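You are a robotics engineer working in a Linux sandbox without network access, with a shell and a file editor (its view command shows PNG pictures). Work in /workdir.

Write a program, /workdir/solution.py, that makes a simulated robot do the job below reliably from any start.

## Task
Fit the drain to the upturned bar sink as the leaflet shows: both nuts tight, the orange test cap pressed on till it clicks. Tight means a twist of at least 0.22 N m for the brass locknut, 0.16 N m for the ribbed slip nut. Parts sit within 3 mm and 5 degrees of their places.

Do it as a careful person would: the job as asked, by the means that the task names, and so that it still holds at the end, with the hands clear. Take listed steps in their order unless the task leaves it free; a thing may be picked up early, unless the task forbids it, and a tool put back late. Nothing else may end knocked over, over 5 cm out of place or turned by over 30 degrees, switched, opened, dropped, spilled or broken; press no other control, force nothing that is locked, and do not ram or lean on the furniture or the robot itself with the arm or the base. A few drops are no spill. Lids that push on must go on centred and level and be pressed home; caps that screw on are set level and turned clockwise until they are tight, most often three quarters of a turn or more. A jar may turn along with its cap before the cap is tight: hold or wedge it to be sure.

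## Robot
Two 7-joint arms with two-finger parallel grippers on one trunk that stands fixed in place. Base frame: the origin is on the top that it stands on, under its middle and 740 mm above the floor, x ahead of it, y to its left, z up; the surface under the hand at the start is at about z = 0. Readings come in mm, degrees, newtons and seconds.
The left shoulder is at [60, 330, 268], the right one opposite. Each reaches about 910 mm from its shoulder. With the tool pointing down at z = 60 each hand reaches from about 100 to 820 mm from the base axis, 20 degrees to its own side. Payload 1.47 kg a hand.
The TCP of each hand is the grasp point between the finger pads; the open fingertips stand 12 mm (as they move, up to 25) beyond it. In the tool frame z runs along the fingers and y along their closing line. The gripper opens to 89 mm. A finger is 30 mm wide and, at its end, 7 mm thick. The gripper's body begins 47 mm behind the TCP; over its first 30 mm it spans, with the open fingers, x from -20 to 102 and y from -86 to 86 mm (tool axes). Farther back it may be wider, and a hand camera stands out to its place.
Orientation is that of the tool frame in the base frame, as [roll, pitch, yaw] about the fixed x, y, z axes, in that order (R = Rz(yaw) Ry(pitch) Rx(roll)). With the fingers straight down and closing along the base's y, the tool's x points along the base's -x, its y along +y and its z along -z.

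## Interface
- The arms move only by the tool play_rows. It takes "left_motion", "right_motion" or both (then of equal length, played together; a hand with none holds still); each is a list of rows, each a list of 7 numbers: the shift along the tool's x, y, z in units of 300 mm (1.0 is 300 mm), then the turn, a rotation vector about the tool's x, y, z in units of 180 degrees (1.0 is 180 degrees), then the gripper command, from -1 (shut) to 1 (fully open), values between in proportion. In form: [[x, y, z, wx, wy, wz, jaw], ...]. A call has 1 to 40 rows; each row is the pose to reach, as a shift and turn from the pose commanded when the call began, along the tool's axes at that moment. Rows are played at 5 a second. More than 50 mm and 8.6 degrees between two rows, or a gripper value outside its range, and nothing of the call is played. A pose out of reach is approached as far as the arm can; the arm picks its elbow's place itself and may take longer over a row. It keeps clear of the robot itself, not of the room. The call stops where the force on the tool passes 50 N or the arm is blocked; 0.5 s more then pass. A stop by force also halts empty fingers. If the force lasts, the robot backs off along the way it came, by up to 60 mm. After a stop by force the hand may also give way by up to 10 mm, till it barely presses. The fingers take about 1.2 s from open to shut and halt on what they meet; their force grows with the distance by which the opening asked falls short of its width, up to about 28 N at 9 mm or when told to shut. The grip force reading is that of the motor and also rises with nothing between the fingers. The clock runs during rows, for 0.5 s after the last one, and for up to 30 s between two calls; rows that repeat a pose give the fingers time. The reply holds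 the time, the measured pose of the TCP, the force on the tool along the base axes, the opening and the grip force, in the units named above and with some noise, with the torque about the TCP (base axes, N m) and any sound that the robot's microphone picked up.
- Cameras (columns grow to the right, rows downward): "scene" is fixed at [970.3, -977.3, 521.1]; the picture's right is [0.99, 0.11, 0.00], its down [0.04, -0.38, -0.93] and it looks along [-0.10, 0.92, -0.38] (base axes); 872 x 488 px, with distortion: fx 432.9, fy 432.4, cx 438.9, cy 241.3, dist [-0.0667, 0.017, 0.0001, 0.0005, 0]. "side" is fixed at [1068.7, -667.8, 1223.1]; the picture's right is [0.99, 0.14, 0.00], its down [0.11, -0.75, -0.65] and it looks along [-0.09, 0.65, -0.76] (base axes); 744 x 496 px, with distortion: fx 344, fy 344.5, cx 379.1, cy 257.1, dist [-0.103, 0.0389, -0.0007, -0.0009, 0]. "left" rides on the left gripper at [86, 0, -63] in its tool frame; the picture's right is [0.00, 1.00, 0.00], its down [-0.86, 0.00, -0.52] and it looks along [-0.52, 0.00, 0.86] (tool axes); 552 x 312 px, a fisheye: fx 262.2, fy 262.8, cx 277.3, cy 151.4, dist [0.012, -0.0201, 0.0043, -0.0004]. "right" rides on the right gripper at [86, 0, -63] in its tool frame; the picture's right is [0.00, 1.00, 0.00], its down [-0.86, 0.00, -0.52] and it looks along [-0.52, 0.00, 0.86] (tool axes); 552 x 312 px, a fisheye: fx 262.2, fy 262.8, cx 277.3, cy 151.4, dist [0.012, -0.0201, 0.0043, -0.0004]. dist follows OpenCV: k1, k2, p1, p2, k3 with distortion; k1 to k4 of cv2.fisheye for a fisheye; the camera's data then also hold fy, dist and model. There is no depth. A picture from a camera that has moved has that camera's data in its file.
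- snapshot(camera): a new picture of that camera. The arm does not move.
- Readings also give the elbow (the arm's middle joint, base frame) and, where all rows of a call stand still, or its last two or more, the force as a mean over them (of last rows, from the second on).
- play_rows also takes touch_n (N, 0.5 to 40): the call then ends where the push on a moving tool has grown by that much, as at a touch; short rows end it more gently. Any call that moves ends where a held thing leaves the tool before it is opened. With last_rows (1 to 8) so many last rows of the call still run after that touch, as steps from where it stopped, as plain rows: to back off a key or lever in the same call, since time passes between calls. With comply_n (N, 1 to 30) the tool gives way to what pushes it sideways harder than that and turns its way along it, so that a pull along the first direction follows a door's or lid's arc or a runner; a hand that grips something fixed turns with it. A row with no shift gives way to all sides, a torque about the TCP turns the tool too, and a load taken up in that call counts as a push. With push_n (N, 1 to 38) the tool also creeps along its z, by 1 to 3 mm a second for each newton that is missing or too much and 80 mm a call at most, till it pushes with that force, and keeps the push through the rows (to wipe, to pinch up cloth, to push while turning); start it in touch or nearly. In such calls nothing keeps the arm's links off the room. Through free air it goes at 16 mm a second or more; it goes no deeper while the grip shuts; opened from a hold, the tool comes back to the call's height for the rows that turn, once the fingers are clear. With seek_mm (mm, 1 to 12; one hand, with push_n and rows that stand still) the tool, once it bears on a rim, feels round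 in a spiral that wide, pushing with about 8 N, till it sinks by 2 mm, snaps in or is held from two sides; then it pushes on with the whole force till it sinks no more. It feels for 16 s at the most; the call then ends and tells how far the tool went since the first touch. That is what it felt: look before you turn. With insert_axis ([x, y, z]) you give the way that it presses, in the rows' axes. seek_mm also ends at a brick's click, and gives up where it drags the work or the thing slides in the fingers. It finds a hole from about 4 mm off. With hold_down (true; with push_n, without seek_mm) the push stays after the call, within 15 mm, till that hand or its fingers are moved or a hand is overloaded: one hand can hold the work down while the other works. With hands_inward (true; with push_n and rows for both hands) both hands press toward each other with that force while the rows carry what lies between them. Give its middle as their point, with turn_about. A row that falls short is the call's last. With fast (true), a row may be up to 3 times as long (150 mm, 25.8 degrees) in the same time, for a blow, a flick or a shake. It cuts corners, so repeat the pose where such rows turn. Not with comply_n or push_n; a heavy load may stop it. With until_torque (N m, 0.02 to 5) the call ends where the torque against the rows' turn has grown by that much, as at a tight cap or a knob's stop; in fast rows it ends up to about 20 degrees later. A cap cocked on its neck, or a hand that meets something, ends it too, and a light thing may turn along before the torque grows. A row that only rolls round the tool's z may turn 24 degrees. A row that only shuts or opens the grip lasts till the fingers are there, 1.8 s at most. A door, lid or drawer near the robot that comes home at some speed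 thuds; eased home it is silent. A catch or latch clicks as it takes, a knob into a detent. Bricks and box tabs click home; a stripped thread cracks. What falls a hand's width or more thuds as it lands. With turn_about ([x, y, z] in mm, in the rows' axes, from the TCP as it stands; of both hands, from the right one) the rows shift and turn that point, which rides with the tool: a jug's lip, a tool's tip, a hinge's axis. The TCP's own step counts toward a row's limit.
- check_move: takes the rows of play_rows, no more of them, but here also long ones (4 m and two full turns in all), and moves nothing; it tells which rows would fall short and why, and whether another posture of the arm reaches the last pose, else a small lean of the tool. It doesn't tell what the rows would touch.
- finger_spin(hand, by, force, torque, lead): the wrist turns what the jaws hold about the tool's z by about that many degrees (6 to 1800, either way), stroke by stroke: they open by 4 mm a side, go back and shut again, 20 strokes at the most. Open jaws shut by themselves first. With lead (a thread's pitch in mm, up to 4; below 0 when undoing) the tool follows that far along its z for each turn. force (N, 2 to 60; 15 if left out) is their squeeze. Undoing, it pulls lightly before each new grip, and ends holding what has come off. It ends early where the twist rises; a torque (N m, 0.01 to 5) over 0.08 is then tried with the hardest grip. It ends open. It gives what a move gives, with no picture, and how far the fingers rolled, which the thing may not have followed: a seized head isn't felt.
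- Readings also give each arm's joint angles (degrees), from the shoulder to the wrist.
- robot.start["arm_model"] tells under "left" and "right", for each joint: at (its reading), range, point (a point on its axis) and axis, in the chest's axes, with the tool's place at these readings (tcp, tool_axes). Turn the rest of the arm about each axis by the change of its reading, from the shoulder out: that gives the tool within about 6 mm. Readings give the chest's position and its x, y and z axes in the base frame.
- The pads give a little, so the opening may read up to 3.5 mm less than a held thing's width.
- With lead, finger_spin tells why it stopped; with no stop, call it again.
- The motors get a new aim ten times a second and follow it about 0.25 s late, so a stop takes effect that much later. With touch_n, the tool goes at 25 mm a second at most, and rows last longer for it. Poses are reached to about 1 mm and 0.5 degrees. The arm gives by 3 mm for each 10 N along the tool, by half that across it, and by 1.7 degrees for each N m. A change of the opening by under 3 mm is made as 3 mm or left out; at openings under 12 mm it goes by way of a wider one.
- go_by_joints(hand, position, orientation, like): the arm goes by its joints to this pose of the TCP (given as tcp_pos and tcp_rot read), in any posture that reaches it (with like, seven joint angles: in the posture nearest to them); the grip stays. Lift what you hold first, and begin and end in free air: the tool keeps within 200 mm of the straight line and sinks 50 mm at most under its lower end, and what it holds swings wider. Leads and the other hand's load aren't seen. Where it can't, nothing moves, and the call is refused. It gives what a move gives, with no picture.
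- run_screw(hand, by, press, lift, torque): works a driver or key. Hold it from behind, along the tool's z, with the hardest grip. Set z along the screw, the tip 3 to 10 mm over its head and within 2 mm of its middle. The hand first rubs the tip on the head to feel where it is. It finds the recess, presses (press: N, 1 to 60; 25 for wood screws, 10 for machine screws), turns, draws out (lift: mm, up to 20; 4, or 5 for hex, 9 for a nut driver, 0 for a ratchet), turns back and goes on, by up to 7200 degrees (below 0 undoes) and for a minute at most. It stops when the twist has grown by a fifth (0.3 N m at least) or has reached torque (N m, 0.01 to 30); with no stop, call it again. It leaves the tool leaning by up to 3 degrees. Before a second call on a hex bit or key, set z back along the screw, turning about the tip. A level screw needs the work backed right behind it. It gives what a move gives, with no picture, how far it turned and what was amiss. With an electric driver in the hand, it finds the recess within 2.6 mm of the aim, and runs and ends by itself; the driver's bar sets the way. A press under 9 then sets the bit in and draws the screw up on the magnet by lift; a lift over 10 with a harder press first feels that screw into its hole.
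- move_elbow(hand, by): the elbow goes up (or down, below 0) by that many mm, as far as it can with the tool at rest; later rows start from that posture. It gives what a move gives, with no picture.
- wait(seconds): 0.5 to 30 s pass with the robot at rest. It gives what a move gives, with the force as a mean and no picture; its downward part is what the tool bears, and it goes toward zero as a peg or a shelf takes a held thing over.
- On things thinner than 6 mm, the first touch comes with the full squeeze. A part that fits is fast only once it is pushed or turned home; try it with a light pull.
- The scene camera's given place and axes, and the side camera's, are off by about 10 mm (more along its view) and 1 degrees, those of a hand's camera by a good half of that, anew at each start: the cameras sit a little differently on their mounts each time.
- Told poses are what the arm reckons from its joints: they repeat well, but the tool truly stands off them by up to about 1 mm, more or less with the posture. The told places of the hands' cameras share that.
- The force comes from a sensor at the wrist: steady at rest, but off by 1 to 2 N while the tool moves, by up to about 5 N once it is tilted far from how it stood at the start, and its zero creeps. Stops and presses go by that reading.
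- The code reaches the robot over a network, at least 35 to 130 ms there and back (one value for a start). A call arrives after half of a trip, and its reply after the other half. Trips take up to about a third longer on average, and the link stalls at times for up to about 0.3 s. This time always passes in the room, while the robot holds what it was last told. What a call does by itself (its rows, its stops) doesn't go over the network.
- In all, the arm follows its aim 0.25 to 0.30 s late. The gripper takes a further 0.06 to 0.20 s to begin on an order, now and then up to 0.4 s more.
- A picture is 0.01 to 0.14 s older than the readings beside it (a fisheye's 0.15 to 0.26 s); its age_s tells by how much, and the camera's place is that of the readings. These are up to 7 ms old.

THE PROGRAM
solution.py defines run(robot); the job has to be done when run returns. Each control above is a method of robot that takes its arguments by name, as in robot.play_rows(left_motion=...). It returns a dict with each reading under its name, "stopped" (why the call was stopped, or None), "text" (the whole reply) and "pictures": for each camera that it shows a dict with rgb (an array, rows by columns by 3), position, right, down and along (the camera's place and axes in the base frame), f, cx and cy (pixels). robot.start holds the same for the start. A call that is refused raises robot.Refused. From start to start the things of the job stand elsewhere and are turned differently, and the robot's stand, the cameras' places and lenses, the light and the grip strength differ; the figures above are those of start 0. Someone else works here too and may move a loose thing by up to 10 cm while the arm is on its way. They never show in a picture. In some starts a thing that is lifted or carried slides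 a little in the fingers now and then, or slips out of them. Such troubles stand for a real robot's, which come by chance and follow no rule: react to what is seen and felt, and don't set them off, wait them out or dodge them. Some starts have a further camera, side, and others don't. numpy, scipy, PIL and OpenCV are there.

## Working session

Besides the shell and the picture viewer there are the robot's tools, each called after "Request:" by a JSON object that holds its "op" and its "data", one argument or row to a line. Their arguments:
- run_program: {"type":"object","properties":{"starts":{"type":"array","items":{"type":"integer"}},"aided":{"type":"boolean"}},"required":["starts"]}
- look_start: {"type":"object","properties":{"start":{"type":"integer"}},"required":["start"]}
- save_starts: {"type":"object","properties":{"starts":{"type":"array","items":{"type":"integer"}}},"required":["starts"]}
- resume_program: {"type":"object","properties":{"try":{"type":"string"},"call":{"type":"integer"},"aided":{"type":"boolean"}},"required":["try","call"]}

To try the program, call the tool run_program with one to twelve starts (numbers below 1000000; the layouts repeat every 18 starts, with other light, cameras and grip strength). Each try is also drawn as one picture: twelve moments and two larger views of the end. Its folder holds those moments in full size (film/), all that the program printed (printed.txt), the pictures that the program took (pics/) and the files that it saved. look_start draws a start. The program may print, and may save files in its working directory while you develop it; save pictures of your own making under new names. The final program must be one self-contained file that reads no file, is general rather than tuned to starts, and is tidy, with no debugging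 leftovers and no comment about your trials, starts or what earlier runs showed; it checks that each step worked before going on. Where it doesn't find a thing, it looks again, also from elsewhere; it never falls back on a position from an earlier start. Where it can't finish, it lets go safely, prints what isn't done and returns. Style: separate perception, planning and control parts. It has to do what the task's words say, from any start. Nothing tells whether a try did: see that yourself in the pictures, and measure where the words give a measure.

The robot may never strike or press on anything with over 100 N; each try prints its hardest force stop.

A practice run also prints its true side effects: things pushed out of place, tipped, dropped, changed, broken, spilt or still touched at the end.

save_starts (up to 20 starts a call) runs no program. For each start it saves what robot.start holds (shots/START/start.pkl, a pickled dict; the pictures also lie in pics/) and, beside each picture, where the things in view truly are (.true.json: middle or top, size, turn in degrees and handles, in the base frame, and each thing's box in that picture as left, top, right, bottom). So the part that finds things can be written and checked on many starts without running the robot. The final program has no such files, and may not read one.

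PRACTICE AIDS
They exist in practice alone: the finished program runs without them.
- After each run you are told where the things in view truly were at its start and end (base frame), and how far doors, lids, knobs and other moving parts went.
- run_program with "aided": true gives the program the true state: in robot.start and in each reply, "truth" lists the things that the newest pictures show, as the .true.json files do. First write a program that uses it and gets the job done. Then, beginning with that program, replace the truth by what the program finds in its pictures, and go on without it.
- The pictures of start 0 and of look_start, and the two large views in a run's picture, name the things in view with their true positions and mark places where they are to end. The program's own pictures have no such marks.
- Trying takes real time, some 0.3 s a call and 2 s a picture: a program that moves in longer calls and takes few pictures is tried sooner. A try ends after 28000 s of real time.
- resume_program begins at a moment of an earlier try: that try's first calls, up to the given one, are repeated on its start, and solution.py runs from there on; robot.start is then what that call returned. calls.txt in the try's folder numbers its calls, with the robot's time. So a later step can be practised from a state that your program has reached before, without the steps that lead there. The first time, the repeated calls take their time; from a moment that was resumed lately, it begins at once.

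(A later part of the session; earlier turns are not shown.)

```bash
cd /workdir; cat src/a_geom.py src/b_parts.py src/c_view.py
```

```text
import itertools
from contextlib import suppress
from dataclasses import dataclass, field, replace
from functools import cached_property

import cv2
import numpy as np
from scipy import ndimage
from scipy.optimize import least_squares
from scipy.spatial.transform import Rotation

UP = np.array([0.0, 0.0, 1.0])


def vec(*values):
    return np.array(values, float)


def unit(v):
    return v / np.maximum(np.linalg.norm(v, axis=-1, keepdims=True), 1e-12)


def turn(axis, degrees=1.0):
    """Rotation about `axis` by its length times `degrees`."""
    return Rotation.from_rotvec(np.asarray(axis, float) * degrees, degrees=True).as_matrix()


def turn_between(start, end):
    """Rotation vector in degrees, in the base frame, from one orientation to another."""
    return Rotation.from_matrix(end @ np.swapaxes(start, -1, -2)).as_rotvec(degrees=True)


def heading(degrees):
    return vec(np.cos(np.radians(degrees)), np.sin(np.radians(degrees)), 0.0)


def bearing(v):
    return float(np.degrees(np.arctan2(v[1], v[0])))


def wrap(degrees, period=360.0):
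    return (degrees + period / 2) % period - period / 2


def pointing_down(yaw):
    """Tool orientation with the fingers straight down and the camera on the side `yaw`."""
    return np.column_stack([heading(yaw), heading(yaw - 90.0), -UP])


def at_height(point, z):
    return vec(point[0], point[1], z)


def gap_xy(a, b):
    return float(np.hypot(a[0] - b[0], a[1] - b[1]))


def frame_on(axis):
    """Orthonormal frame whose third column is `axis`."""
    side = unit(np.cross(vec(0, 1, 0) if abs(axis[1]) < 0.9 else vec(1, 0, 0), axis))
    return np.column_stack([side, np.cross(axis, side), axis])


class Shape:
    """A solid of revolution. The profile (radius, height) runs anticlockwise; `flats` makes the outside a polygon."""
    CELL = 0.2

    def __init__(self, profile, flats=0):
        self.profile, self.flats = np.array(profile, float), flats
        self.radius = self.profile[:, 0].max()
        self.low, self.high = self.profile[:, 1].min(), self.profile[:, 1].max()
        along = unit(np.roll(self.profile, -1, axis=0) - self.profile)
        self.normals = np.column_stack([along[:, 1], -along[:, 0]])
        self.section = np.zeros((int((self.high - self.low) / self.CELL) + 3, int(self.radius / self.CELL) + 3), np.uint8)
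        cv2.fillPoly(self.section, [np.round((self.profile - (0, self.low)) / self.CELL + (0, 1)).astype(np.int32)], 1)
        self.section = ndimage.binary_erosion(self.section)

    def contains(self, points):
        column = np.hypot(points[..., 0], points[..., 1]) / self.CELL + 0.5
        row = (points[..., 2] - self.low) / self.CELL + 1.5
        rows, columns = self.section.shape
        return self.section[np.clip(row, 0, rows - 1).astype(int), np.minimum(column, columns - 1).astype(int)]

    def hides(self, points, eye):
        """Whether the solid stands between each point and the eye, all in its own frame."""
        ray = unit(eye - points)
        middle = vec(0, 0, (self.low + self.high) / 2)
        reach = np.hypot(self.radius, (self.high - self.low) / 2)
        depths = np.sum((middle - points) * ray, axis=1)[:, None] + np.arange(-reach, reach, 0.9)
        return np.any(self.contains(points[:, None] + ray[:, None] * depths[..., None]) & (depths > 0.6), axis=1)

    def lowest(self, pose):
        return pose.centre[2] + np.min(self.profile[:, 1] * pose.axis[2] - self.profile[:, 0] * np.hypot(*pose.axis[:2]))

    def bounds(self, pose):
        half = vec(self.radius, self.radius, (self.high - self.low) / 2)
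        return Block(pose.place(vec(0, 0, (self.high + self.low) / 2)), half, pose.axes, cylinder=True)

    def ring(self, radius, height, angles):
        """Points round the axis and the level directions that the surface faces there."""
        facing = angles
        if self.flats and radius == self.radius:
            pitch = 2 * np.pi / self.flats
            facing = (np.floor(angles / pitch) + 0.5) * pitch
            radius = radius / np.cos(angles - facing)
        points = np.column_stack([radius * np.cos(angles), radius * np.sin(angles), np.full(len(angles), height)])
        return points, np.column_stack([np.cos(facing), np.sin(facing), np.zeros(len(angles))])

    def depth_in(self, pose, blocks):
        """How deep the solid would reach into the blocks."""
        rims = np.vstack([self.ring(radius, height, np.radians(np.arange(0, 360, 15)))[0] for radius, height in self.profile])
        return max(0.0, *(-block.distance(pose.place(rims)).min() for block in blocks))

    def edges(self, eye):
        """Edges seen from the eye: points, tangents, and the outward direction where they end the silhouette."""
        found = []
        angles = np.radians(np.arange(3.75, 360, 7.5))
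        for i, (radius, height) in enumerate(self.profile):
            if radius > 0:
                points, out = self.ring(radius, height, angles)
                before, after = (out * n[0] + UP * n[1] for n in self.normals[[i - 1, i]])
                seen = [np.sum((eye - points) * n, axis=1) > 0 for n in (before, after)]
                outward = (before + after) * (seen[0] != seen[1])[:, None]
                found.append([a[seen[0] | seen[1]] for a in (points, np.cross(UP, out), outward)])
            next_radius, next_height = self.profile[(i + 1) % len(self.profile)]
            distance = np.hypot(eye[0], eye[1])
            if not self.flats and radius == next_radius and next_height - height > 4 and distance > 1.2 * radius:
                grazing = np.arctan2(eye[1], eye[0]) + np.arccos(radius / distance) * vec(-1, 1)
                for level in np.arange(height + 1.5, next_height - 1, 2.0):
                    points, out = self.ring(radius, level, grazing)
                    found.append([points, np.tile(UP, (2, 1)), out])
        points, tangents, outward = (np.vstack(column) for column in zip(*found))
        seen = ~self.hides(points, eye)
        return points[seen], tangents[seen], outward[seen]

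    def surface(self, eye):
        """Points spread over the outer faces that the eye sees."""
        found = []
        angles = np.radians(np.arange(7.5, 360, 15))
        for a, b, normal in zip(self.profile, np.roll(self.profile, -1, axis=0), self.normals):
            count = int(np.linalg.norm(b - a) / 8) + 1
            if normal[0] > -0.5 and np.linalg.norm(b - a) > 1.9:
                for t in (np.arange(count) + 0.5) / count:
                    points, out = self.ring(*(a + (b - a) * t), angles)
                    found.append(points[np.sum(unit(eye - points) * (out * normal[0] + UP * normal[1]), axis=1) > 0.3])
        points = np.vstack(found)
        return points[~self.hides(points, eye)]


@dataclass
class Pose:
    """Where a part is: its middle, and its axes as columns (the third points up once it is fitted)."""
    centre: np.ndarray
    axes: np.ndarray = field(default_factory=lambda: np.eye(3))

    @property
    def axis(self):
        return self.axes[:, 2]

    @property
    def tilt(self):
        return float(np.degrees(np.arccos(np.clip(self.axis[2], -1, 1))))

    def place(self, points):
        return points @ self.axes.T + self.centre

    def local(self, points):
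        return (points - self.centre) @ self.axes

    def nudged(self, change, axes=np.eye(3)):
        """Shifted by the first three numbers and turned by the last three (degrees), both along the given axes."""
        return Pose(self.centre + axes @ change[:3], turn(axes @ change[3:6]) @ self.axes)

    def raised(self, height):
        return Pose(self.centre + height * UP, self.axes)

    def drawn_back(self, distance):
        return Pose(self.centre - distance * self.axis, self.axes)

    def reversed(self):
        """Turned end for end about the upright."""
        return Pose(self.centre, turn(UP, 180) @ self.axes)

    def tilted_to(self, tilt):
        return Pose(self.centre, turn(heading(bearing(self.axis) + 90), tilt - self.tilt) @ self.axes)

    def within(self, frame):
        return Pose(frame.local(self.centre), frame.axes.T @ self.axes)

    def carried_by(self, frame):
        return Pose(frame.place(self.centre), frame.axes @ self.axes)


class Assembly:
    """Shapes that move as one, each with its pose in the assembly's frame."""

    def __init__(self, members):
        self.members = members

    def edges(self, eye):
        found = []
        for shape, pose in self.members:
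            points, tangents, outward = shape.edges(pose.local(eye))
            points = pose.place(points)
            hidden = [other.hides(at.local(points), at.local(eye)) for other, at in self.members if other is not shape]
            seen = ~np.any([np.zeros(len(points)), *hidden], axis=0)
            found.append((points[seen], tangents[seen] @ pose.axes.T, outward[seen] @ pose.axes.T))
        return tuple(np.vstack(column) for column in zip(*found))


@dataclass
class Block:
    """An obstacle: a box, or an upright cylinder in that box, whose faces are pushed out by `radius`."""
    centre: np.ndarray
    half: np.ndarray
    axes: np.ndarray = field(default_factory=lambda: np.eye(3))
    radius: float = 0.0
    cylinder: bool = False

    @staticmethod
    def capsule(a, b, radius):
        a, b = np.asarray(a, float), np.asarray(b, float)
        return Block((a + b) / 2, vec(0, 0, np.linalg.norm(b - a) / 2), frame_on(unit(b - a)), radius)

    def distance(self, points):
        local = np.abs((points - self.centre) @ self.axes)
        if self.cylinder:
            local[..., :2] = np.linalg.norm(local[..., :2], axis=-1, keepdims=True) * vec(1, 0)
        d = local - self.half
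        return np.linalg.norm(np.maximum(d, 0.0), axis=-1) + np.minimum(d.max(axis=-1), 0.0) - self.radius

    def hides(self, points, eye):
        """Whether the line from the eye to each point passes through the block's bounding box."""
        start, rays, half = (eye - self.centre) @ self.axes, (points - eye) @ self.axes + 1e-9, self.half + self.radius
        near, far = (-np.sign(rays) * half - start) / rays, (np.sign(rays) * half - start) / rays
        return np.maximum(near.max(axis=-1), 0.0) < np.minimum(far.min(axis=-1), 1.0)


class Sheet:
    """A flat convex polygon, its corners anticlockwise from above, with points spread along its border."""

    def __init__(self, corners, spacing):
        corners = np.array(corners, float)
        sides = list(zip(corners, np.roll(corners, -1, axis=0)))
        shares = [(np.arange(n) + 0.5) / n for n in (int(np.linalg.norm(b - a) / spacing) + 1 for a, b in sides)]
        self.points = np.vstack([a + (b - a) * t[:, None] for (a, b), t in zip(sides, shares)])
        self.tangents = np.vstack([np.tile(unit(b - a), (len(t), 1)) for (a, b), t in zip(sides, shares)])
        self.outward = np.cross(self.tangents, unit(np.cross(corners[1] - corners[0], corners[2] - corners[1])))

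    def edges(self, eye):
        return self.points, self.tangents, self.outward


def fingertip(opening):
    """How far the fingertips stand beyond the TCP: they swing on 55 mm links."""
    return np.sqrt(55.0 ** 2 - (opening / 2 - 9.0) ** 2) - 30.0


def finger_balls(opening):
    """Centres (tool frame) and radii of spheres that fill the fingers and their links."""
    tip, balls = fingertip(opening), []
    for side, x in itertools.product((-1, 1), (-11, -4, 4, 11)):
        balls += [(x, side * (opening / 2 + r), tip - back, r) for back, r in ((3.5, 3.5), (9, 4), (15, 4.5), (22, 5), (30, 6), (40, 7))]
        balls += [(x / 2, side * (opening / 2 + out), tip - back, 12) for out, back in ((14, 50), (20, 64))]
    balls = np.array(balls)
    return balls[:, :3], balls[:, 3]


def ring_shape(inner, outer, height, flats=0):
    return Shape([(inner, -height / 2), (outer, -height / 2), (outer, height / 2), (inner, height / 2)], flats)


@dataclass(eq=False)
class Part:
    name: str
    shape: Shape
    colour: str
    width: float          # across the fingers
    overlap: tuple        # how far the fingertips reach past the band: wanted, and at least
    release: tuple        # heights of its middle between which it may be let go on the spigot
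    rest: float           # height of its middle once it has been let go there
    seat: float           # height of its middle once it is fitted
    band: float = 0.0     # where the pads hold it, above its middle
    offset: float = 0.0   # of the fingers from its axis, where it is taken by its wall
    flat: tuple = (0, 180)  # tilts at which it lies on a flat top
    play: float = 0.75    # how far off the middle it still goes on

    def __eq__(self, other):
        return isinstance(other, Part) and self.name == other.name

    def __hash__(self):
        return hash(self.name)

    def flattened(self, pose):
        """The nearest pose in which it can lie on a flat top."""
        return pose.tilted_to(min(self.flat, key=lambda tilt: abs(tilt - pose.tilt)))


@dataclass
class Thread:
    """How a nut is screwed down."""
    twist: float    # N m that it is tightened to; well over what the job asks, since the reading is noisy
    enough: float   # N m that will do where the fingers slip or the sink turns along before that
    lean: float     # of the tool, to keep the palm off what stands above the nut
    overlap: float  # how far the fingertips reach past the nut's middle
    strokes: tuple  # degrees that one stroke may turn, the best first
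    pace: float     # degrees a row
    pitch: float = 2.15


LEAFLET_HALF, LEAFLET_HEIGHT, LEAFLET_BACK, LEAFLET_FRONT = 210.0, 265.0, -53.0, 96.0
LEAFLET = Sheet([(LEAFLET_FRONT, -LEAFLET_HALF, 0), (LEAFLET_FRONT, LEAFLET_HALF, 0),
                 (LEAFLET_BACK, LEAFLET_HALF, LEAFLET_HEIGHT), (LEAFLET_BACK, -LEAFLET_HALF, LEAFLET_HEIGHT)], 14)
BENCH_DEPTH, BENCH_WIDTH = 795.0, 1215.0
BENCH = Sheet([(0, 0, 0), (-BENCH_DEPTH, 0, 0), (-BENCH_DEPTH, -BENCH_WIDTH, 0), (0, -BENCH_WIDTH, 0)], 30)
SINK_RIM = Sheet([(135, -120, 2), (135, 120, 2), (120, 135, 2), (-120, 135, 2), (-135, 120, 2), (-135, -120, 2),
                  (-120, -135, 2), (120, -135, 2)], 22)
SPIGOT = Shape([(15.15, -43.7), (22.9, -40), (22.9, -24.3), (19.2, -20.3), (19.2, -11.9), (19.65, -11.9), (19.65, 0), (15.15, 0)])
SPIGOT_TOP, BOWL_TOP, BOWL_HALF, RIM_HALF = 140.0, 100.0, 115.0, 135.0
GASKET = Part("rubber gasket", ring_shape(23.6, 29.8, 4), "black", 11, (1.4, -1.0), (139, 152), 102, 102, offset=24.2, play=1.4)
FRICTION_RING = Part("friction ring", ring_shape(23.5, 29.8, 2), "red", 60, (7.0, -1.0), (111, 124), 105, 105)
FRICTION_RING_BY_WALL = replace(FRICTION_RING, width=11, overlap=(1.0, -1.0), release=(139, 152), offset=24.2, play=1.4)
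LOCKNUT = Part("locknut", ring_shape(23.05, 28.5, 10.8, flats=8), "brass", 57, (6.5, 0.0), (117, 124), 120.5, 111.5)
WASHER = Part("tailpiece washer", Shape([
    (10.8, -6.25), (13.7, -6.25), (13.7, -1.2), (19, -1.2), (19, 1.2), (13.7, 1.2), (13.7, 4.6), (12.3, 6.25), (10.8, 6.25)]),
    "white", 38, (3.5, 0.5), (139, 144), 141.25, 141.25, play=1.2)
TAILPIECE = Part("tailpiece", Shape([(14.5, -37.5), (18.9, -37.5), (18.9, -36.5), (15.75, -36.5), (15.75, 37.5), (14.5, 37.5)]),
                 "brass", 32, (14.0, -2.0), (177.5, 182.5), 180, 180, band=20, flat=(0, 92.4, 180), play=1.4)
SLIP_NUT = Part("slip nut", Shape([(22.2, -9.1), (23.7, -9.1), (23.7, 8.5), (16.45, 8.5), (16.45, 5.6), (22.2, 5.6)]),
                "white", 50, (5.5, -1.0), (150, 200), 149, 140)
CAP = Part("test cap", Shape([(16.5, -9.7), (19.75, -9.7), (19.75, 8.3), (18, 10.3), (0, 10.3), (0, 7.5), (16.5, 7.5)]),
           "orange", 39, (6.0, -2.0), (210, 217), 213, 212)
PARTS = [GASKET, FRICTION_RING, LOCKNUT, WASHER, TAILPIECE, SLIP_NUT, CAP]
THREADS = {LOCKNUT: Thread(0.42, 0.3, 0, 3.0, (270, 180, 90), 18), SLIP_NUT: Thread(0.34, 0.25, -38, 8.0, (120, 90, 60), 6)}
RINGS, RAIL_TOP, BOARD_TOP = PARTS[:3], 21.0, 9.0
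LEVELS = (0.0, BOARD_TOP, RAIL_TOP, BOWL_TOP)
BOARD_HALF, PEGS, PEG_HALF = vec(85, 95, BOARD_TOP), (vec(-40, -48, 0), vec(40, 48, 0)), vec(15, 15, 29)
BOARD = Sheet([BOARD_HALF * (x, y, 1) for x, y in ((1, -1), (1, 1), (-1, 1), (-1, -1))], 10)


class View:
    """A picture from a hand: its fisheye lens, the camera's place, and the fingers and arms that hide things in it."""

    def __init__(self, picture, tool, opening, screens=(), wood=None):
        self.image = picture["rgb"].astype(np.float32)
        self.focal = vec(picture["f"], picture.get("fy", picture["f"]))
        self.middle = vec(picture["cx"], picture["cy"])
        self.dist = [*picture["dist"][::-1], 1.0]
        axes = np.column_stack([picture["right"], picture["down"], picture["along"]])
        self.told = self.frame = Pose(np.array(picture["position"], float), Rotation.from_matrix(axes).as_matrix())
        self.tool, self.opening, self.screens = tool, opening, list(screens)
        smooth = cv2.GaussianBlur(self.image, (0, 0), 0.6)
        self.slope = [cv2.Scharr(smooth, cv2.CV_32F, *order, scale=1 / 32) for order in ((1, 0), (0, 1))]
        self.light = cv2.GaussianBlur(self.image.mean(axis=2), (0, 0), 3)
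        self.wood = self.wood_tone() if wood is None else wood

    def remount(self, mount):
        """Correct the told place of the camera by a shift and a turn in its own axes."""
        self.frame = Pose(np.zeros(3)).nudged(mount).carried_by(self.told)
        return self

    def project(self, points):
        local = self.frame.local(points)
        off = np.hypot(local[..., 0], local[..., 1]) + 1e-9
        angle = np.minimum(np.arctan2(off, local[..., 2]), 1.5)
        return local[..., :2] * (angle * np.polyval(self.dist, angle ** 2) / off)[..., None] * self.focal + self.middle

    def ground(self, pixels, height):
        """Where the rays through the pixels meet a level plane; far away for rays that do not."""
        flat = (pixels - self.middle) / self.focal
        angles = np.linspace(0, 1.4, 100)
        angle = np.interp(np.linalg.norm(flat, axis=-1, keepdims=True), angles * np.polyval(self.dist, angles ** 2), angles)
        rays = np.concatenate([unit(flat) * np.sin(angle), np.cos(angle)], axis=-1) @ self.frame.axes.T
        return self.frame.centre + rays * (self.frame.centre[2] - height) / np.maximum(-rays[..., 2:], 0.02)

    def shows(self, points):
        """Whether each point lies in the picture and is not behind a finger or a screen."""
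        pixels = self.project(points)
        inside = np.all((pixels > 2) & (pixels < vec(*self.image.shape[1::-1]) - 3), axis=-1)
        inside &= np.linalg.norm(pixels - self.middle, axis=-1) < self.image.shape[1] * 0.5 - 6
        centres, radii = finger_balls(self.opening)
        centres, rays = self.tool.place(centres) - self.frame.centre, points - self.frame.centre
        lengths = np.linalg.norm(rays, axis=-1, keepdims=True)
        ahead = rays / lengths @ centres.T
        along = np.minimum(ahead, lengths)
        inside &= np.all(np.sum(centres ** 2, axis=1) + along * (along - 2 * ahead) > (radii + 1.0) ** 2, axis=-1)
        for screen in self.screens:
            inside &= ~screen.hides(points, self.frame.centre)
        return inside

    def coarse_pixels(self):
        rows, columns = self.image.shape[:2]
        return np.stack(np.meshgrid(np.arange(1.5, columns, 4), np.arange(1.5, rows, 4)), axis=-1)

    def full_size(self, mask):
        return cv2.resize(mask.astype(np.uint8), self.image.shape[1::-1], interpolation=cv2.INTER_NEAREST) > 0

    @cached_property
    def open_pixels(self):
        """Mask of the pixels that show the room rather than the robot."""
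        return self.full_size(ndimage.binary_erosion(self.shows(self.ground(self.coarse_pixels(), 0.0))))

    @cached_property
    def tones(self):
        """For each pixel, in logarithms: redness, yellowness and brightness."""
        red, green, blue = np.moveaxis(np.log(cv2.GaussianBlur(self.image, (0, 0), 0.5) + 8.0), 2, 0)
        return np.dstack([red - green, green - blue, green])

    def wood_tone(self):
        """The tones of the bench top: the commonest among the yellower pixels before the robot."""
        pixels = self.coarse_pixels()
        ground = self.ground(pixels, 0.0)
        near = (np.linalg.norm(ground - vec(420, 0, 0), axis=-1) < 600) & self.shows(ground)
        tones = sample(self.tones, pixels)[near]
        tone = np.median(tones[tones[:, 1] > np.percentile(tones[:, 1], 65)], axis=0)
        for _ in range(4):
            tone = np.median(tones[np.linalg.norm((tones - tone)[:, :2], axis=1) < 0.1], axis=0)
        return tone

    def edge_strength(self, pixels, normals):
        """Contrast across the given directions; `pixels` has a row of samples for each direction."""
        across = sum(sample(s, pixels) * normals[:, None, i, None] for i, s in enumerate(self.slope))
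        return np.linalg.norm(across, axis=-1)


def sample(image, pixels):
    pixels = np.atleast_2d(pixels).astype(np.float32)
    values = cv2.remap(image, pixels.reshape(len(pixels), -1, 2), None, cv2.INTER_LINEAR, borderMode=cv2.BORDER_REPLICATE)
    return values.reshape(pixels.shape[:-1] + image.shape[2:])


class Outline:
    """The edges of a shape as they should appear in a view."""

    def __init__(self, shape, pose, view, others=()):
        points, tangents, outward = shape.edges(pose.local(view.frame.centre))
        seen = unobstructed(pose.place(points), view, others)
        self.view, self.points = view, points[seen]
        self.pixels = view.project(pose.place(self.points))
        along = unit(view.project(pose.place(self.points + 0.1 * tangents[seen])) - self.pixels)
        self.normals = np.column_stack([along[:, 1], -along[:, 0]])
        self.outer = np.linalg.norm(outward[seen], axis=1) > 0
        out = view.project(pose.place(self.points + 0.1 * outward[seen])) - self.pixels
        self.normals[np.sum(out * self.normals, axis=1) < 0] *= -1

    def nearest_edges(self, reach):
        """Offset (pixels) along each normal to the best edge within reach, and a weight for it."""
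        steps = np.arange(-reach - 0.5, reach + 0.6, 0.5)
        strength = self.view.edge_strength(self.pixels[:, None] + self.normals[:, None] * steps[:, None], self.normals)
        left, middle, right = strength[:, :-2], strength[:, 1:-1], strength[:, 2:]
        peaks = middle * (middle >= left) * (middle > right)
        best = np.argmax(np.sqrt(peaks) * np.exp(-(steps[1:-1] / reach) ** 2), axis=1)
        a, b, c, height = (v[np.arange(len(best)), best] for v in (left, middle, right, peaks))
        offsets = steps[1:-1][best] + 0.25 * np.clip((c - a) / np.maximum(2 * b - a - c, 1e-3), -1, 1)
        return offsets, self.saturate(height[:, None], self.pixels[:, None])[:, 0]

    def saturate(self, strength, pixels):
        contrast = (strength / (sample(self.view.light, pixels) + 25.0)) ** 2
        return contrast / (contrast + 0.05 ** 2)

    def support(self, shifts):
        """Mean edge evidence (0 to 1) for the outline moved by each shift in the picture."""
        pixels = self.pixels[:, None] + shifts
        return self.saturate(self.view.edge_strength(pixels, self.normals), pixels).mean(axis=0)

    def agreement(self):
        """Share of the outline that lies on edges of the picture."""
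        offsets, weights = self.nearest_edges(2.0)
        return float(np.mean(weights * np.exp(-(offsets / 0.9) ** 2)))


def agreement(shape, pose, views):
    outlines = [Outline(shape, pose, view) for view in views]
    return np.mean([outline.agreement() if len(outline.points) > 8 else 0.0 for outline in outlines])


def unobstructed(points, view, others):
    seen = view.shows(points)
    for shape, pose in others:
        seen &= ~shape.hides(pose.local(points), pose.local(view.frame.centre))
    return seen


MOUNT_SLACK = vec(5, 5, 8, 0.5, 0.5, 0.5)


def fit(shape, pose, views, slack, others=(), axes=np.eye(3), mount=None, reaches=(4, 3, 2, 1.5, 1.5)):
    """The pose that lays the shape's edges on those of the views.

    `slack` is how far each of the six coordinates may stray (mm, degrees, along `axes`). With `mount`,
    the camera's mount is fitted too, and corrected in place.
    """
    slack = np.array([*slack, *(() if mount is None else MOUNT_SLACK)], float)
    state = np.array([*np.zeros(6), *(() if mount is None else mount)])

    def misses(values):
        moved = pose.nudged(values, axes)
        for view in views if mount is not None else ():
            view.remount(values[6:])
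        return np.concatenate([np.sum((o.view.project(moved.place(o.points)) - o.pixels) * o.normals, axis=1) for o in outlines])

    for reach in reaches:
        outlines = [o for o in (Outline(shape, pose.nudged(state, axes), view, others) for view in views) if len(o.points) > 8]
        if not outlines:
            break
        offsets, weights = (np.concatenate(column) for column in zip(*(o.nearest_edges(reach) for o in outlines)))
        jacobian = np.column_stack([misses(state + 0.05 * step) / 0.05 for step in np.eye(len(state))])
        change = np.zeros(len(state))
        for scale in (reach, reach / 2, reach / 3, reach / 4):
            trust = weights / (1 + ((jacobian @ change - offsets) / scale) ** 2) ** 2
            normal = jacobian.T * trust @ jacobian + np.diag(slack ** -2)
            change = np.linalg.solve(normal, jacobian.T @ (trust * offsets) - state / slack ** 2)
        state = state + change
        misses(state)
    if mount is not None:
        mount[:] = state[6:]
    return pose.nudged(state, axes)


def slide_onto(shape, pose, view, reach, others=()):
    """The pose, moved level by up to `reach` mm, at which the outline finds most edges."""
    outline = Outline(shape, pose, view, others)
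    if len(outline.points) < 12:
        return pose
    step = np.linalg.norm(pose.centre - view.frame.centre) / view.focal[0]
    grid = np.arange(-reach, reach + step, step)
    moves = np.array([(x, y, 0) for x in grid for y in grid if np.hypot(x, y) <= reach])
    support = outline.support(view.project(pose.centre + moves) - view.project(pose.centre))
    return Pose(pose.centre + moves[np.argmax(support)], pose.axes)
```

```bash
cd /workdir; cat src/c_workplace.py src/c_x_find.py src/c_y_close.py
```

```text
def ramp(values, zero, one):
    return np.clip((values - zero) / (one - zero), 0.0, 1.0)


def wood_map(view):
    """For each pixel: how much it looks like the bench top (0 to 1), and whether it counts at all."""
    return np.dstack([ramp(view.tones[..., 1] - view.wood[1], -0.11, 0.0), view.open_pixels]).astype(np.float32)


def search_border(sheet, views, middle, spread, yaws, wooden):
    """The level pose at which the sheet's border parts wood from other things best, and how well (0 to 1)."""
    maps, best = [wood_map(view) for view in views], (-np.inf, middle, 0.0)
    for step, stride in ((20.0, 3), (5.0, 1)):
        grid = best[1] + np.array([(x, y, 0) for x in np.arange(-spread, spread + 1, step) for y in np.arange(-spread, spread + 1, step)])
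        pairs = sheet.points[::stride] + vec(-1, 1)[:, None, None] * (0.7 * step + 4) * sheet.outward[::stride]
        best = (-np.inf,)
        for yaw in yaws:
            contrast, count = np.zeros(len(grid)), np.full(len(grid), 0.4 * pairs.shape[1])
            for view, likeness in zip(views, maps):
                values = sample(likeness, view.project(grid[:, None, None] + pairs @ turn(UP, yaw).T))
                counts = values[..., 1].min(axis=1)
                contrast += np.sum((values[:, 0, :, 0] - values[:, 1, :, 0]) * counts, axis=1)
                count += counts.sum(axis=1)
            scores = (1 if wooden else -1) * contrast / count
            best = max(best, (scores.max(), grid[np.argmax(scores)], yaw), key=lambda found: found[0])
        spread, yaws = 30.0, best[2] + (yaws[1] - yaws[0]) * np.arange(-1, 1.1, 0.25)
    return Pose(best[1], turn(UP, best[2])), best[0]


LEVEL_SLACK = (10, 10, 0.01, 0.01, 0.01, 2)


def find_leaflet(views):
    pose, score = search_border(LEAFLET, views, vec(280, 100, 0), 320, np.arange(-70, 71, 6.0), wooden=False)
    return fit(LEAFLET, pose, views, LEVEL_SLACK), score


def find_bench(views, leaflet):
    """The bench's front left corner; the leaflet stands on it and faces about the same way.

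    The floor and the cupboards beside it may be of wood too, so its two ends are found by their edges alone.
    """
    middle, yaw = leaflet.place(vec(520, 620, 0)), bearing(leaflet.axes[:, 0])
    rough = search_border(BENCH, views, middle, 260, yaw + np.arange(-16, 17, 2.0), wooden=True)[0]
    rough = fit(BENCH, rough, views, LEVEL_SLACK)
    shifted = [Pose(rough.place(vec(0, y, 0)), rough.axes) for y in range(-400, 401, 4)]
    return fit(BENCH, max(shifted, key=lambda pose: agreement(BENCH, pose, views)), views, LEVEL_SLACK)


def find_sink(views, middle):
    pose, score = search_border(SINK_RIM, views, at_height(middle, 0), 260, np.arange(0, 90, 7.5), wooden=False)
    return fit(SINK_RIM, pose, views, LEVEL_SLACK).raised(SPIGOT_TOP), score


def find_board(views, middle, cell_size=2.5, reach=330):
    """The board with the two pegs, by the faint lines that its four sides draw on the wood; and how well (0 to 1)."""
    steps = np.arange(-reach, reach, cell_size)
    grid = np.dstack([*np.meshgrid(middle[0] + steps, middle[1] + steps), np.full((len(steps),) * 2, BOARD_TOP)])
    slopes, seen = [], []
    for view in views:
        light = cv2.GaussianBlur(sample(view.tones, view.project(grid))[..., 2], (0, 0), 0.8)
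        slopes.append(np.dstack(np.gradient(light)[::-1]))
        seen.append(sample(view.open_pixels.astype(np.float32), view.project(grid)) > 0.5)
    best = (-1.0,)
    for yaw in range(0, 180, 3):
        axes, score = turn(UP, yaw), 1.0
        for across in (0, 1):
            contrast = np.square(np.array(slopes) @ axes[:2, across])
            lines = np.sum(seen * contrast / (contrast + 0.02 ** 2), axis=0) / np.maximum(np.sum(seen, axis=0), 1)
            for side in (-1, 1):
                kernel = np.zeros((111, 111), np.float32)
                points = BOARD.points[BOARD.outward[:, across] * side > 0.5] @ axes.T / cell_size + 55.5
                kernel[points[:, 1].astype(int), points[:, 0].astype(int)] = 1 / len(points)
                score = score * np.maximum(cv2.filter2D(lines, -1, kernel, borderType=cv2.BORDER_CONSTANT), 0.0) ** 0.25
        where = np.unravel_index(np.argmax(score), score.shape)
        best = max(best, (score[where], Pose(at_height(grid[where], 0), axes)), key=lambda found: found[0])
    return fit(BOARD, best[1], views, LEVEL_SLACK, reaches=(2, 1.5)), best[0]


def calibrate(views, sink):
    """The correction of a hand camera's mount, and the sink's place, from views of the bare spigot."""
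    alone = [fit(SPIGOT, slide_onto(SPIGOT, sink, view, 22), [view], (5, 5, 3, 0.01, 0.01, 0.01)) for view in views]
    pixels = [view.project(pose.centre) for view, pose in zip(views, alone)]

    def misses(values):
        centre = at_height(values[6:], SPIGOT_TOP)
        seen = [view.remount(values[:6]).project(centre) - pixel for view, pixel in zip(views, pixels)]
        return np.concatenate([*seen, 0.3 * values[:6] / MOUNT_SLACK])

    values = least_squares(misses, np.concatenate([np.zeros(6), sink.centre[:2]]), loss="soft_l1").x
    misses(values)
    mount, sink = values[:6], Pose(at_height(values[6:], SPIGOT_TOP), sink.axes)
    for _ in range(3):
        sink = fit(SPIGOT, sink, views, (5, 5, 0.01, 0.01, 0.01, 0.01), mount=mount)
    return mount, sink


COLOURS = {
    "black": lambda red, yellow, light: ramp(light, -0.35, -0.75) * ramp(np.maximum(red, yellow), 0.18, 0.06),
    "red": lambda red, yellow, light: ramp(red - yellow, 0.08, 0.22) * ramp(yellow, 0.22, 0.08) * ramp(red, 0.05, 0.15),
    "orange": lambda red, yellow, light: ramp(red, 0.15, 0.28) * ramp(yellow, -0.06, 0.06) * ramp(red - 0.6 * yellow, -0.02, 0.08),
    "brass": lambda red, yellow, light: ramp(yellow - red, 0.08, 0.2) * ramp(yellow, 0.02, 0.1),
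    "white": lambda red, yellow, light: ramp(red + yellow, -0.07, -0.18) * ramp(light, -1.1, -0.6)}


@dataclass
class Sighting:
    pose: Pose
    score: float  # colour contrast plus agreement of the edges, each 0 to 1


def colour_map(view, colour, wood):
    return COLOURS[colour](*np.moveaxis(view.tones - wood, 2, 0)).astype(np.float32)


def steel_map(view, part):
    """For each pixel: how much it has the part's colour and stands out from the smooth steel round it."""
    size = part.shape.radius * view.focal[0] / max(view.frame.centre[2] - BOWL_TOP, 90)
    steel = cv2.medianBlur(view.image.astype(np.uint8), 2 * int(1.8 * size) + 1)
    change = np.abs(np.log((cv2.GaussianBlur(view.image, (0, 0), 0.6) + 8) / (steel + 8.0))).max(axis=2)
    return colour_map(view, part.colour, view.wood) * ramp(change, 0.04, 0.12).astype(np.float32)


def local_wood(view, bench_mask):
    """For each pixel, the tones of the bare wood around it."""
    change = view.tones - view.wood
    weight = bench_mask * np.exp(-np.sum((change / vec(0.12, 0.1, 0.6)) ** 2, axis=2, dtype=np.float32))
    total = cv2.blur(np.dstack([change * weight[..., None], weight]).astype(np.float32), (71, 71))
    return view.wood + total[..., :3] / (total[..., 3:] + 0.03)


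def evidence(shape, pose, view, colours, shifts, others=()):
    """For each shift in the picture: the colour contrast of the shape with its surroundings, and its outline."""
    outline = Outline(shape, pose, view, others)
    surface = pose.place(shape.surface(pose.local(view.frame.centre)))
    seen = unobstructed(surface, view, others)
    if np.sum(seen) < max(6, 0.3 * len(seen)) or np.sum(outline.outer) < 10:
        return np.zeros(len(shifts)), None
    margin = 1.5 + 1.5 * view.focal[0] / np.linalg.norm(pose.centre - view.frame.centre)
    beyond = (outline.pixels + margin * outline.normals)[outline.outer]
    inside, outside = (sample(colours, pixels[:, None] + shifts).mean(axis=0) for pixels in (view.project(surface[seen]), beyond))
    return inside - outside, outline


def judge(shape, pose, view, colours, others=()):
    contrast, outline = evidence(shape, pose, view, colours, np.zeros((1, 2)), others)
    return Sighting(pose, contrast[0] + outline.agreement() if outline else 0.0)


def best_move(shape, pose, view, colours, moves, others=()):
    """The best of the poses that the moves lead to."""
    shifts = view.project(pose.centre + moves) - view.project(pose.centre)
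    contrast, outline = evidence(shape, pose, view, colours, shifts, others)
    scores = contrast + outline.support(shifts) if outline else contrast
    return Sighting(Pose(pose.centre + moves[np.argmax(scores)], pose.axes), scores.max())


def disc(radius, step):
    grid = step * np.arange(-int(radius / step), int(radius / step) + 1)
    return np.array([(x, y, 0) for x in grid for y in grid if np.hypot(x, y) <= radius])


def resting_axes(part, any_way):
    """Ways in which a part may lie; with `any_way`, also those that only a fall would leave it in."""
    tilts = [(0, 1)] + ([(92, 24)] if part is TAILPIECE else [] if part in RINGS else [(20, 6)])
    if any_way and part is not TAILPIECE:
        tilts += [(20, 6), (45, 10)] if part in RINGS else [(45, 10)] if part is WASHER else [(180, 1), (90, 12)]
    spins = (0, 15, 30) if part.shape.flats else (0,)
    return [turn(heading(360 * i / count), tilt) @ turn(UP, spin) for tilt, count in tilts for i in range(count) for spin in spins]


def colour_spots(part, view, colours, level, count=4):
    """Pixels at the middles of the patches that have the part's colour and about its size."""
    size = part.shape.radius * view.focal[0] / (view.frame.centre[2] - level)
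    blurred = cv2.GaussianBlur(colours, (0, 0), 0.7 * size)
    rows, columns = np.nonzero((blurred == ndimage.maximum_filter(blurred, int(2 * size) + 1)) & (blurred > 0.04))
    return np.column_stack([columns, rows])[np.argsort(-blurred[rows, columns])[:count]].astype(float)


def sight_at(part, view, colours, pixel, levels, any_way=False):
    """The part's likeliest pose near a pixel, resting on one of the levels."""
    shape, found = part.shape, []
    for level, axes in itertools.product(levels, resting_axes(part, any_way)):
        centre = view.ground(pixel, level - shape.lowest(Pose(np.zeros(3), axes)))
        step = max(np.linalg.norm(centre - view.frame.centre) / view.focal[0], 1.5)
        edge_on = abs(unit(centre - view.frame.centre) @ axes[:, 2]) < 0.4  # it would then match any straight line
        if not edge_on or axes[2, 2] > 0.99 or part is TAILPIECE:
            found.append(best_move(shape, Pose(centre, axes), view, colours, disc(shape.radius + 4, step)))
    found = sorted(found, key=lambda sighting: -sighting.score)[:4]
    tilt = 2 if part in RINGS and not any_way else 8
    poses = [sighting.pose for sighting in found] + ([found[0].pose.reversed()] if 60 < found[0].pose.tilt < 120 else [])
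    fitted = [fit(shape, pose, [view], (6, 6, 3, tilt, tilt, 10), reaches=(3, 2, 2, 1.5)) for pose in poses]
    return max((judge(shape, pose, view, colours) for pose in fitted), key=lambda sighting: sighting.score)


def sight_loose(part, view, cell, any_way=False):
    """Sightings of a part that lies on the bench."""
    ground = view.ground(view.coarse_pixels(), 10.0)
    local = cell.bench.local(ground)
    bare = np.all((local[..., :2] < 0) & (local[..., :2] > -vec(BENCH_DEPTH, BENCH_WIDTH)), axis=-1)
    for block in cell.screens():
        bare &= ~block.hides(ground, view.frame.centre)
    bare = view.full_size(bare) & view.open_pixels
    colours = colour_map(view, part.colour, local_wood(view, bare)) * bare
    levels = ((RAIL_TOP, 4.0) if any_way else (RAIL_TOP,)) if part in RINGS else (4.0,)
    return [sight_at(part, view, colours, pixel, levels, any_way) for pixel in colour_spots(part, view, colours, 0.0)]


def sight_on_sink(part, view, cell):
    """Sightings of a part that has fallen on the top of the bowl or on the rim round it."""
    colours, found = steel_map(view, part) * view.open_pixels, []
    for level, half in ((BOWL_TOP, BOWL_HALF), (2.0, RIM_HALF + 10)):
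        ground = view.ground(view.coarse_pixels(), level + 5)
        inside = np.all(np.abs(cell.sink.local(ground)[..., :2]) < half, axis=-1)
        inside &= ~(SPIGOT.bounds(cell.sink) if level == BOWL_TOP else cell.bowl(-8)).hides(ground, view.frame.centre)
        spots = colour_spots(part, view, colours * view.full_size(inside), level)
        found += [sight_at(part, view, colours, pixel, (level,), any_way=True) for pixel in spots]
    return [sighting for sighting in found if gap_xy(sighting.pose.centre, cell.sink.centre) > 12]


def rail_bearing(view, ring):
    """The way the rails run under a ring: that of the stripes seen through its hole."""
    points = ring.centre + disc(19.0, 0.7)
    points = points[view.shows(points)]
    light = sample(view.tones, view.project(points))[:, 2]

    def striping(angle):
        bins = np.round((points - ring.centre) @ heading(angle + 90) + 20).astype(int)
        return np.sum(np.bincount(bins, light - light.mean()) ** 2 / np.maximum(np.bincount(bins), 1))

    return max(range(180), key=striping)


def likeness(shape, pose, view, colours, others=()):
    """A sighting scored by how much of the shape shows its colour, plus the agreement of its edges."""
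    surface = pose.place(shape.surface(pose.local(view.frame.centre)))
    surface = surface[unobstructed(surface, view, others)]
    outline = Outline(shape, pose, view, others)
    if len(surface) < 3 or len(outline.points) < 9:
        return Sighting(pose, 0.0)
    return Sighting(pose, float(sample(colours, view.project(surface)).mean()) + outline.agreement())


def best_fit(part, view, starts, slack, axes=np.eye(3), others=()):
    """The best fit from several starts, each a pose and a handicap for how unlikely it is."""
    colours = colour_map(view, part.colour, view.wood)

    def fitted(start, reaches):
        pose = fit(part.shape, start[0], [view], slack, others, axes, reaches=reaches)
        sighting = likeness(part.shape, pose, view, colours, others)
        return sighting.score - start[1], sighting, start

    rough = sorted((fitted(start, (4, 2.5)) for start in starts[1:]), key=lambda found: -found[0])
    starts = starts[:1] + [start for _, _, start in rough[:4]]
    return max((fitted(start, (4, 3, 2, 1.5, 1.5)) for start in starts), key=lambda found: found[0])[1]


def sight_held(part, view, held):
    """The part between the fingers, in the tool frame. It may have slid along the pads, mostly downward, or swung."""
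    pose, closing = held.carried_by(view.tool), view.tool.axes[:, 1]
    sideways = unit(np.cross(UP, closing))
    axes = np.column_stack([sideways, closing, np.cross(sideways, closing)])
    slides = [(x, z, 0) for x in (0, -2, 2, -4, 4, -7, 7) for z in (0, -3, 3, 6, 10)]
    slides += [(0, z, angle) for z in (0, 5) for angle in (-20, -10, 10, 20)]
    starts = [(pose.nudged(vec(x, 0, z, 0, angle, 0), axes), 0.04 * abs(x) + 0.008 * abs(z) + 0.005 * abs(angle)) for x, z, angle in slides]
    found = best_fit(part, view, starts, (1.5 if part is TAILPIECE else 0.3, 0.7, 1.5, 0.3, 3, 0.3), axes)
    return Sighting(found.pose.within(view.tool), found.score)


def sight_stack(view, cell, others=()):
    """The sink's place from the spigot and all that is on it, and how well the picture bears it out."""
    stack = Assembly([(shape, pose.within(cell.sink)) for shape, pose in cell.stack()])
    starts = [cell.sink, slide_onto(stack, cell.sink, view, 12, others)]
    poses = [fit(stack, pose, [view], (3, 3, 0.01, 0.01, 0.01, 0.01), others, reaches=(3, 2, 1.5)) for pose in starts]
    outlines = [Outline(stack, pose, view, others) for pose in poses]
    found = [Sighting(pose, outline.agreement() if len(outline.points) > 30 else 0.0) for pose, outline in zip(poses, outlines)]
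    return found[0] if found[0].score > found[1].score - 0.03 else found[1]


def sight_on_stack(part, view, cell, expected):
    """The part on the spigot: where it is expected, or hung up higher, level or aslant."""
    others = [(shape, pose) for shape, pose in cell.stack() if shape is not part.shape]
    play, handicap = (0.2, 0.2) if part is SLIP_NUT else (0.6, 0.08)
    rise, tilt = (9.5, 18) if part in RINGS else (4, 13)
    hung = [expected.raised(height) for height in (4, 8, 14, -5, -9)]
    hung += [expected.nudged(vec(0, 0, rise, *(tilt * heading(angle)))) for angle in range(0, 360, 30)]
    starts = [(expected, 0.0)] + [(pose, handicap) for pose in hung]
    return best_fit(part, view, starts, (play, play, 1.5, 1.5, 1.5, 5), others=others)


def rest_on(shape, pose, level, views, tilt_slack):
    """The best fit among the poses that rest on a level."""
    for reaches in ((3, 2), (2, 1.5)):
        ray = pose.centre - views[-1].frame.centre
        pose = Pose(pose.centre - (shape.lowest(pose) - level) * ray / ray[2], pose.axes)
        pose = fit(shape, pose, views, (3, 3, 0.1, tilt_slack, tilt_slack, 5), reaches=reaches)
    return pose


def refine(part, pose, views, cell):
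    """The pose of a loose part from close views. It most likely lies flat on one of the levels, or else leans on one."""
    shape = part.shape
    free = fit(shape, pose, views, (5, 5, 3, 5, 5, 10))
    found = [(free, 0.1)]
    for start, tilt_slack, handicap in ((part.flattened(free), 0.05, 0.0), (free, 2.0, 0.05)):
        levels = [level for level in LEVELS if abs(level - shape.lowest(start)) < 10]
        found += [(rest_on(shape, start, level, views, tilt_slack), handicap) for level in levels]
    scores = [agreement(shape, at, views) - handicap - 0.2 * ramp(shape.depth_in(at, cell.tops()), 1.5, 5.0) for at, handicap in found]
    return found[np.argmax(scores)][0]


def sight_again(part, view, expected, cell):
    """A loose part in a close view, looked for near where it is expected."""
    on_steel = cell.rim(300).distance(expected.centre) < 10
    colours = steel_map(view, part) if on_steel else colour_map(view, part.colour, view.wood)
    step = np.linalg.norm(expected.centre - view.frame.centre) / view.focal[0] * 1.5
    guesses = [expected, expected.reversed()] if 60 < expected.tilt < 120 else [expected]
    guesses += [best_move(part.shape, pose, view, colours, disc(24, step)).pose for pose in guesses]
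    levels = [level for level in LEVELS if abs(level - part.shape.lowest(expected)) < 14]
    if levels:
        any_way = expected.tilt > 40 and part is not TAILPIECE
        guesses.append(sight_at(part, view, colours, view.project(guesses[-1].centre), levels, any_way).pose)
    found = [judge(part.shape, refine(part, pose, [view], cell), view, colours) for pose in guesses]
    return max(found, key=lambda sighting: sighting.score)
```

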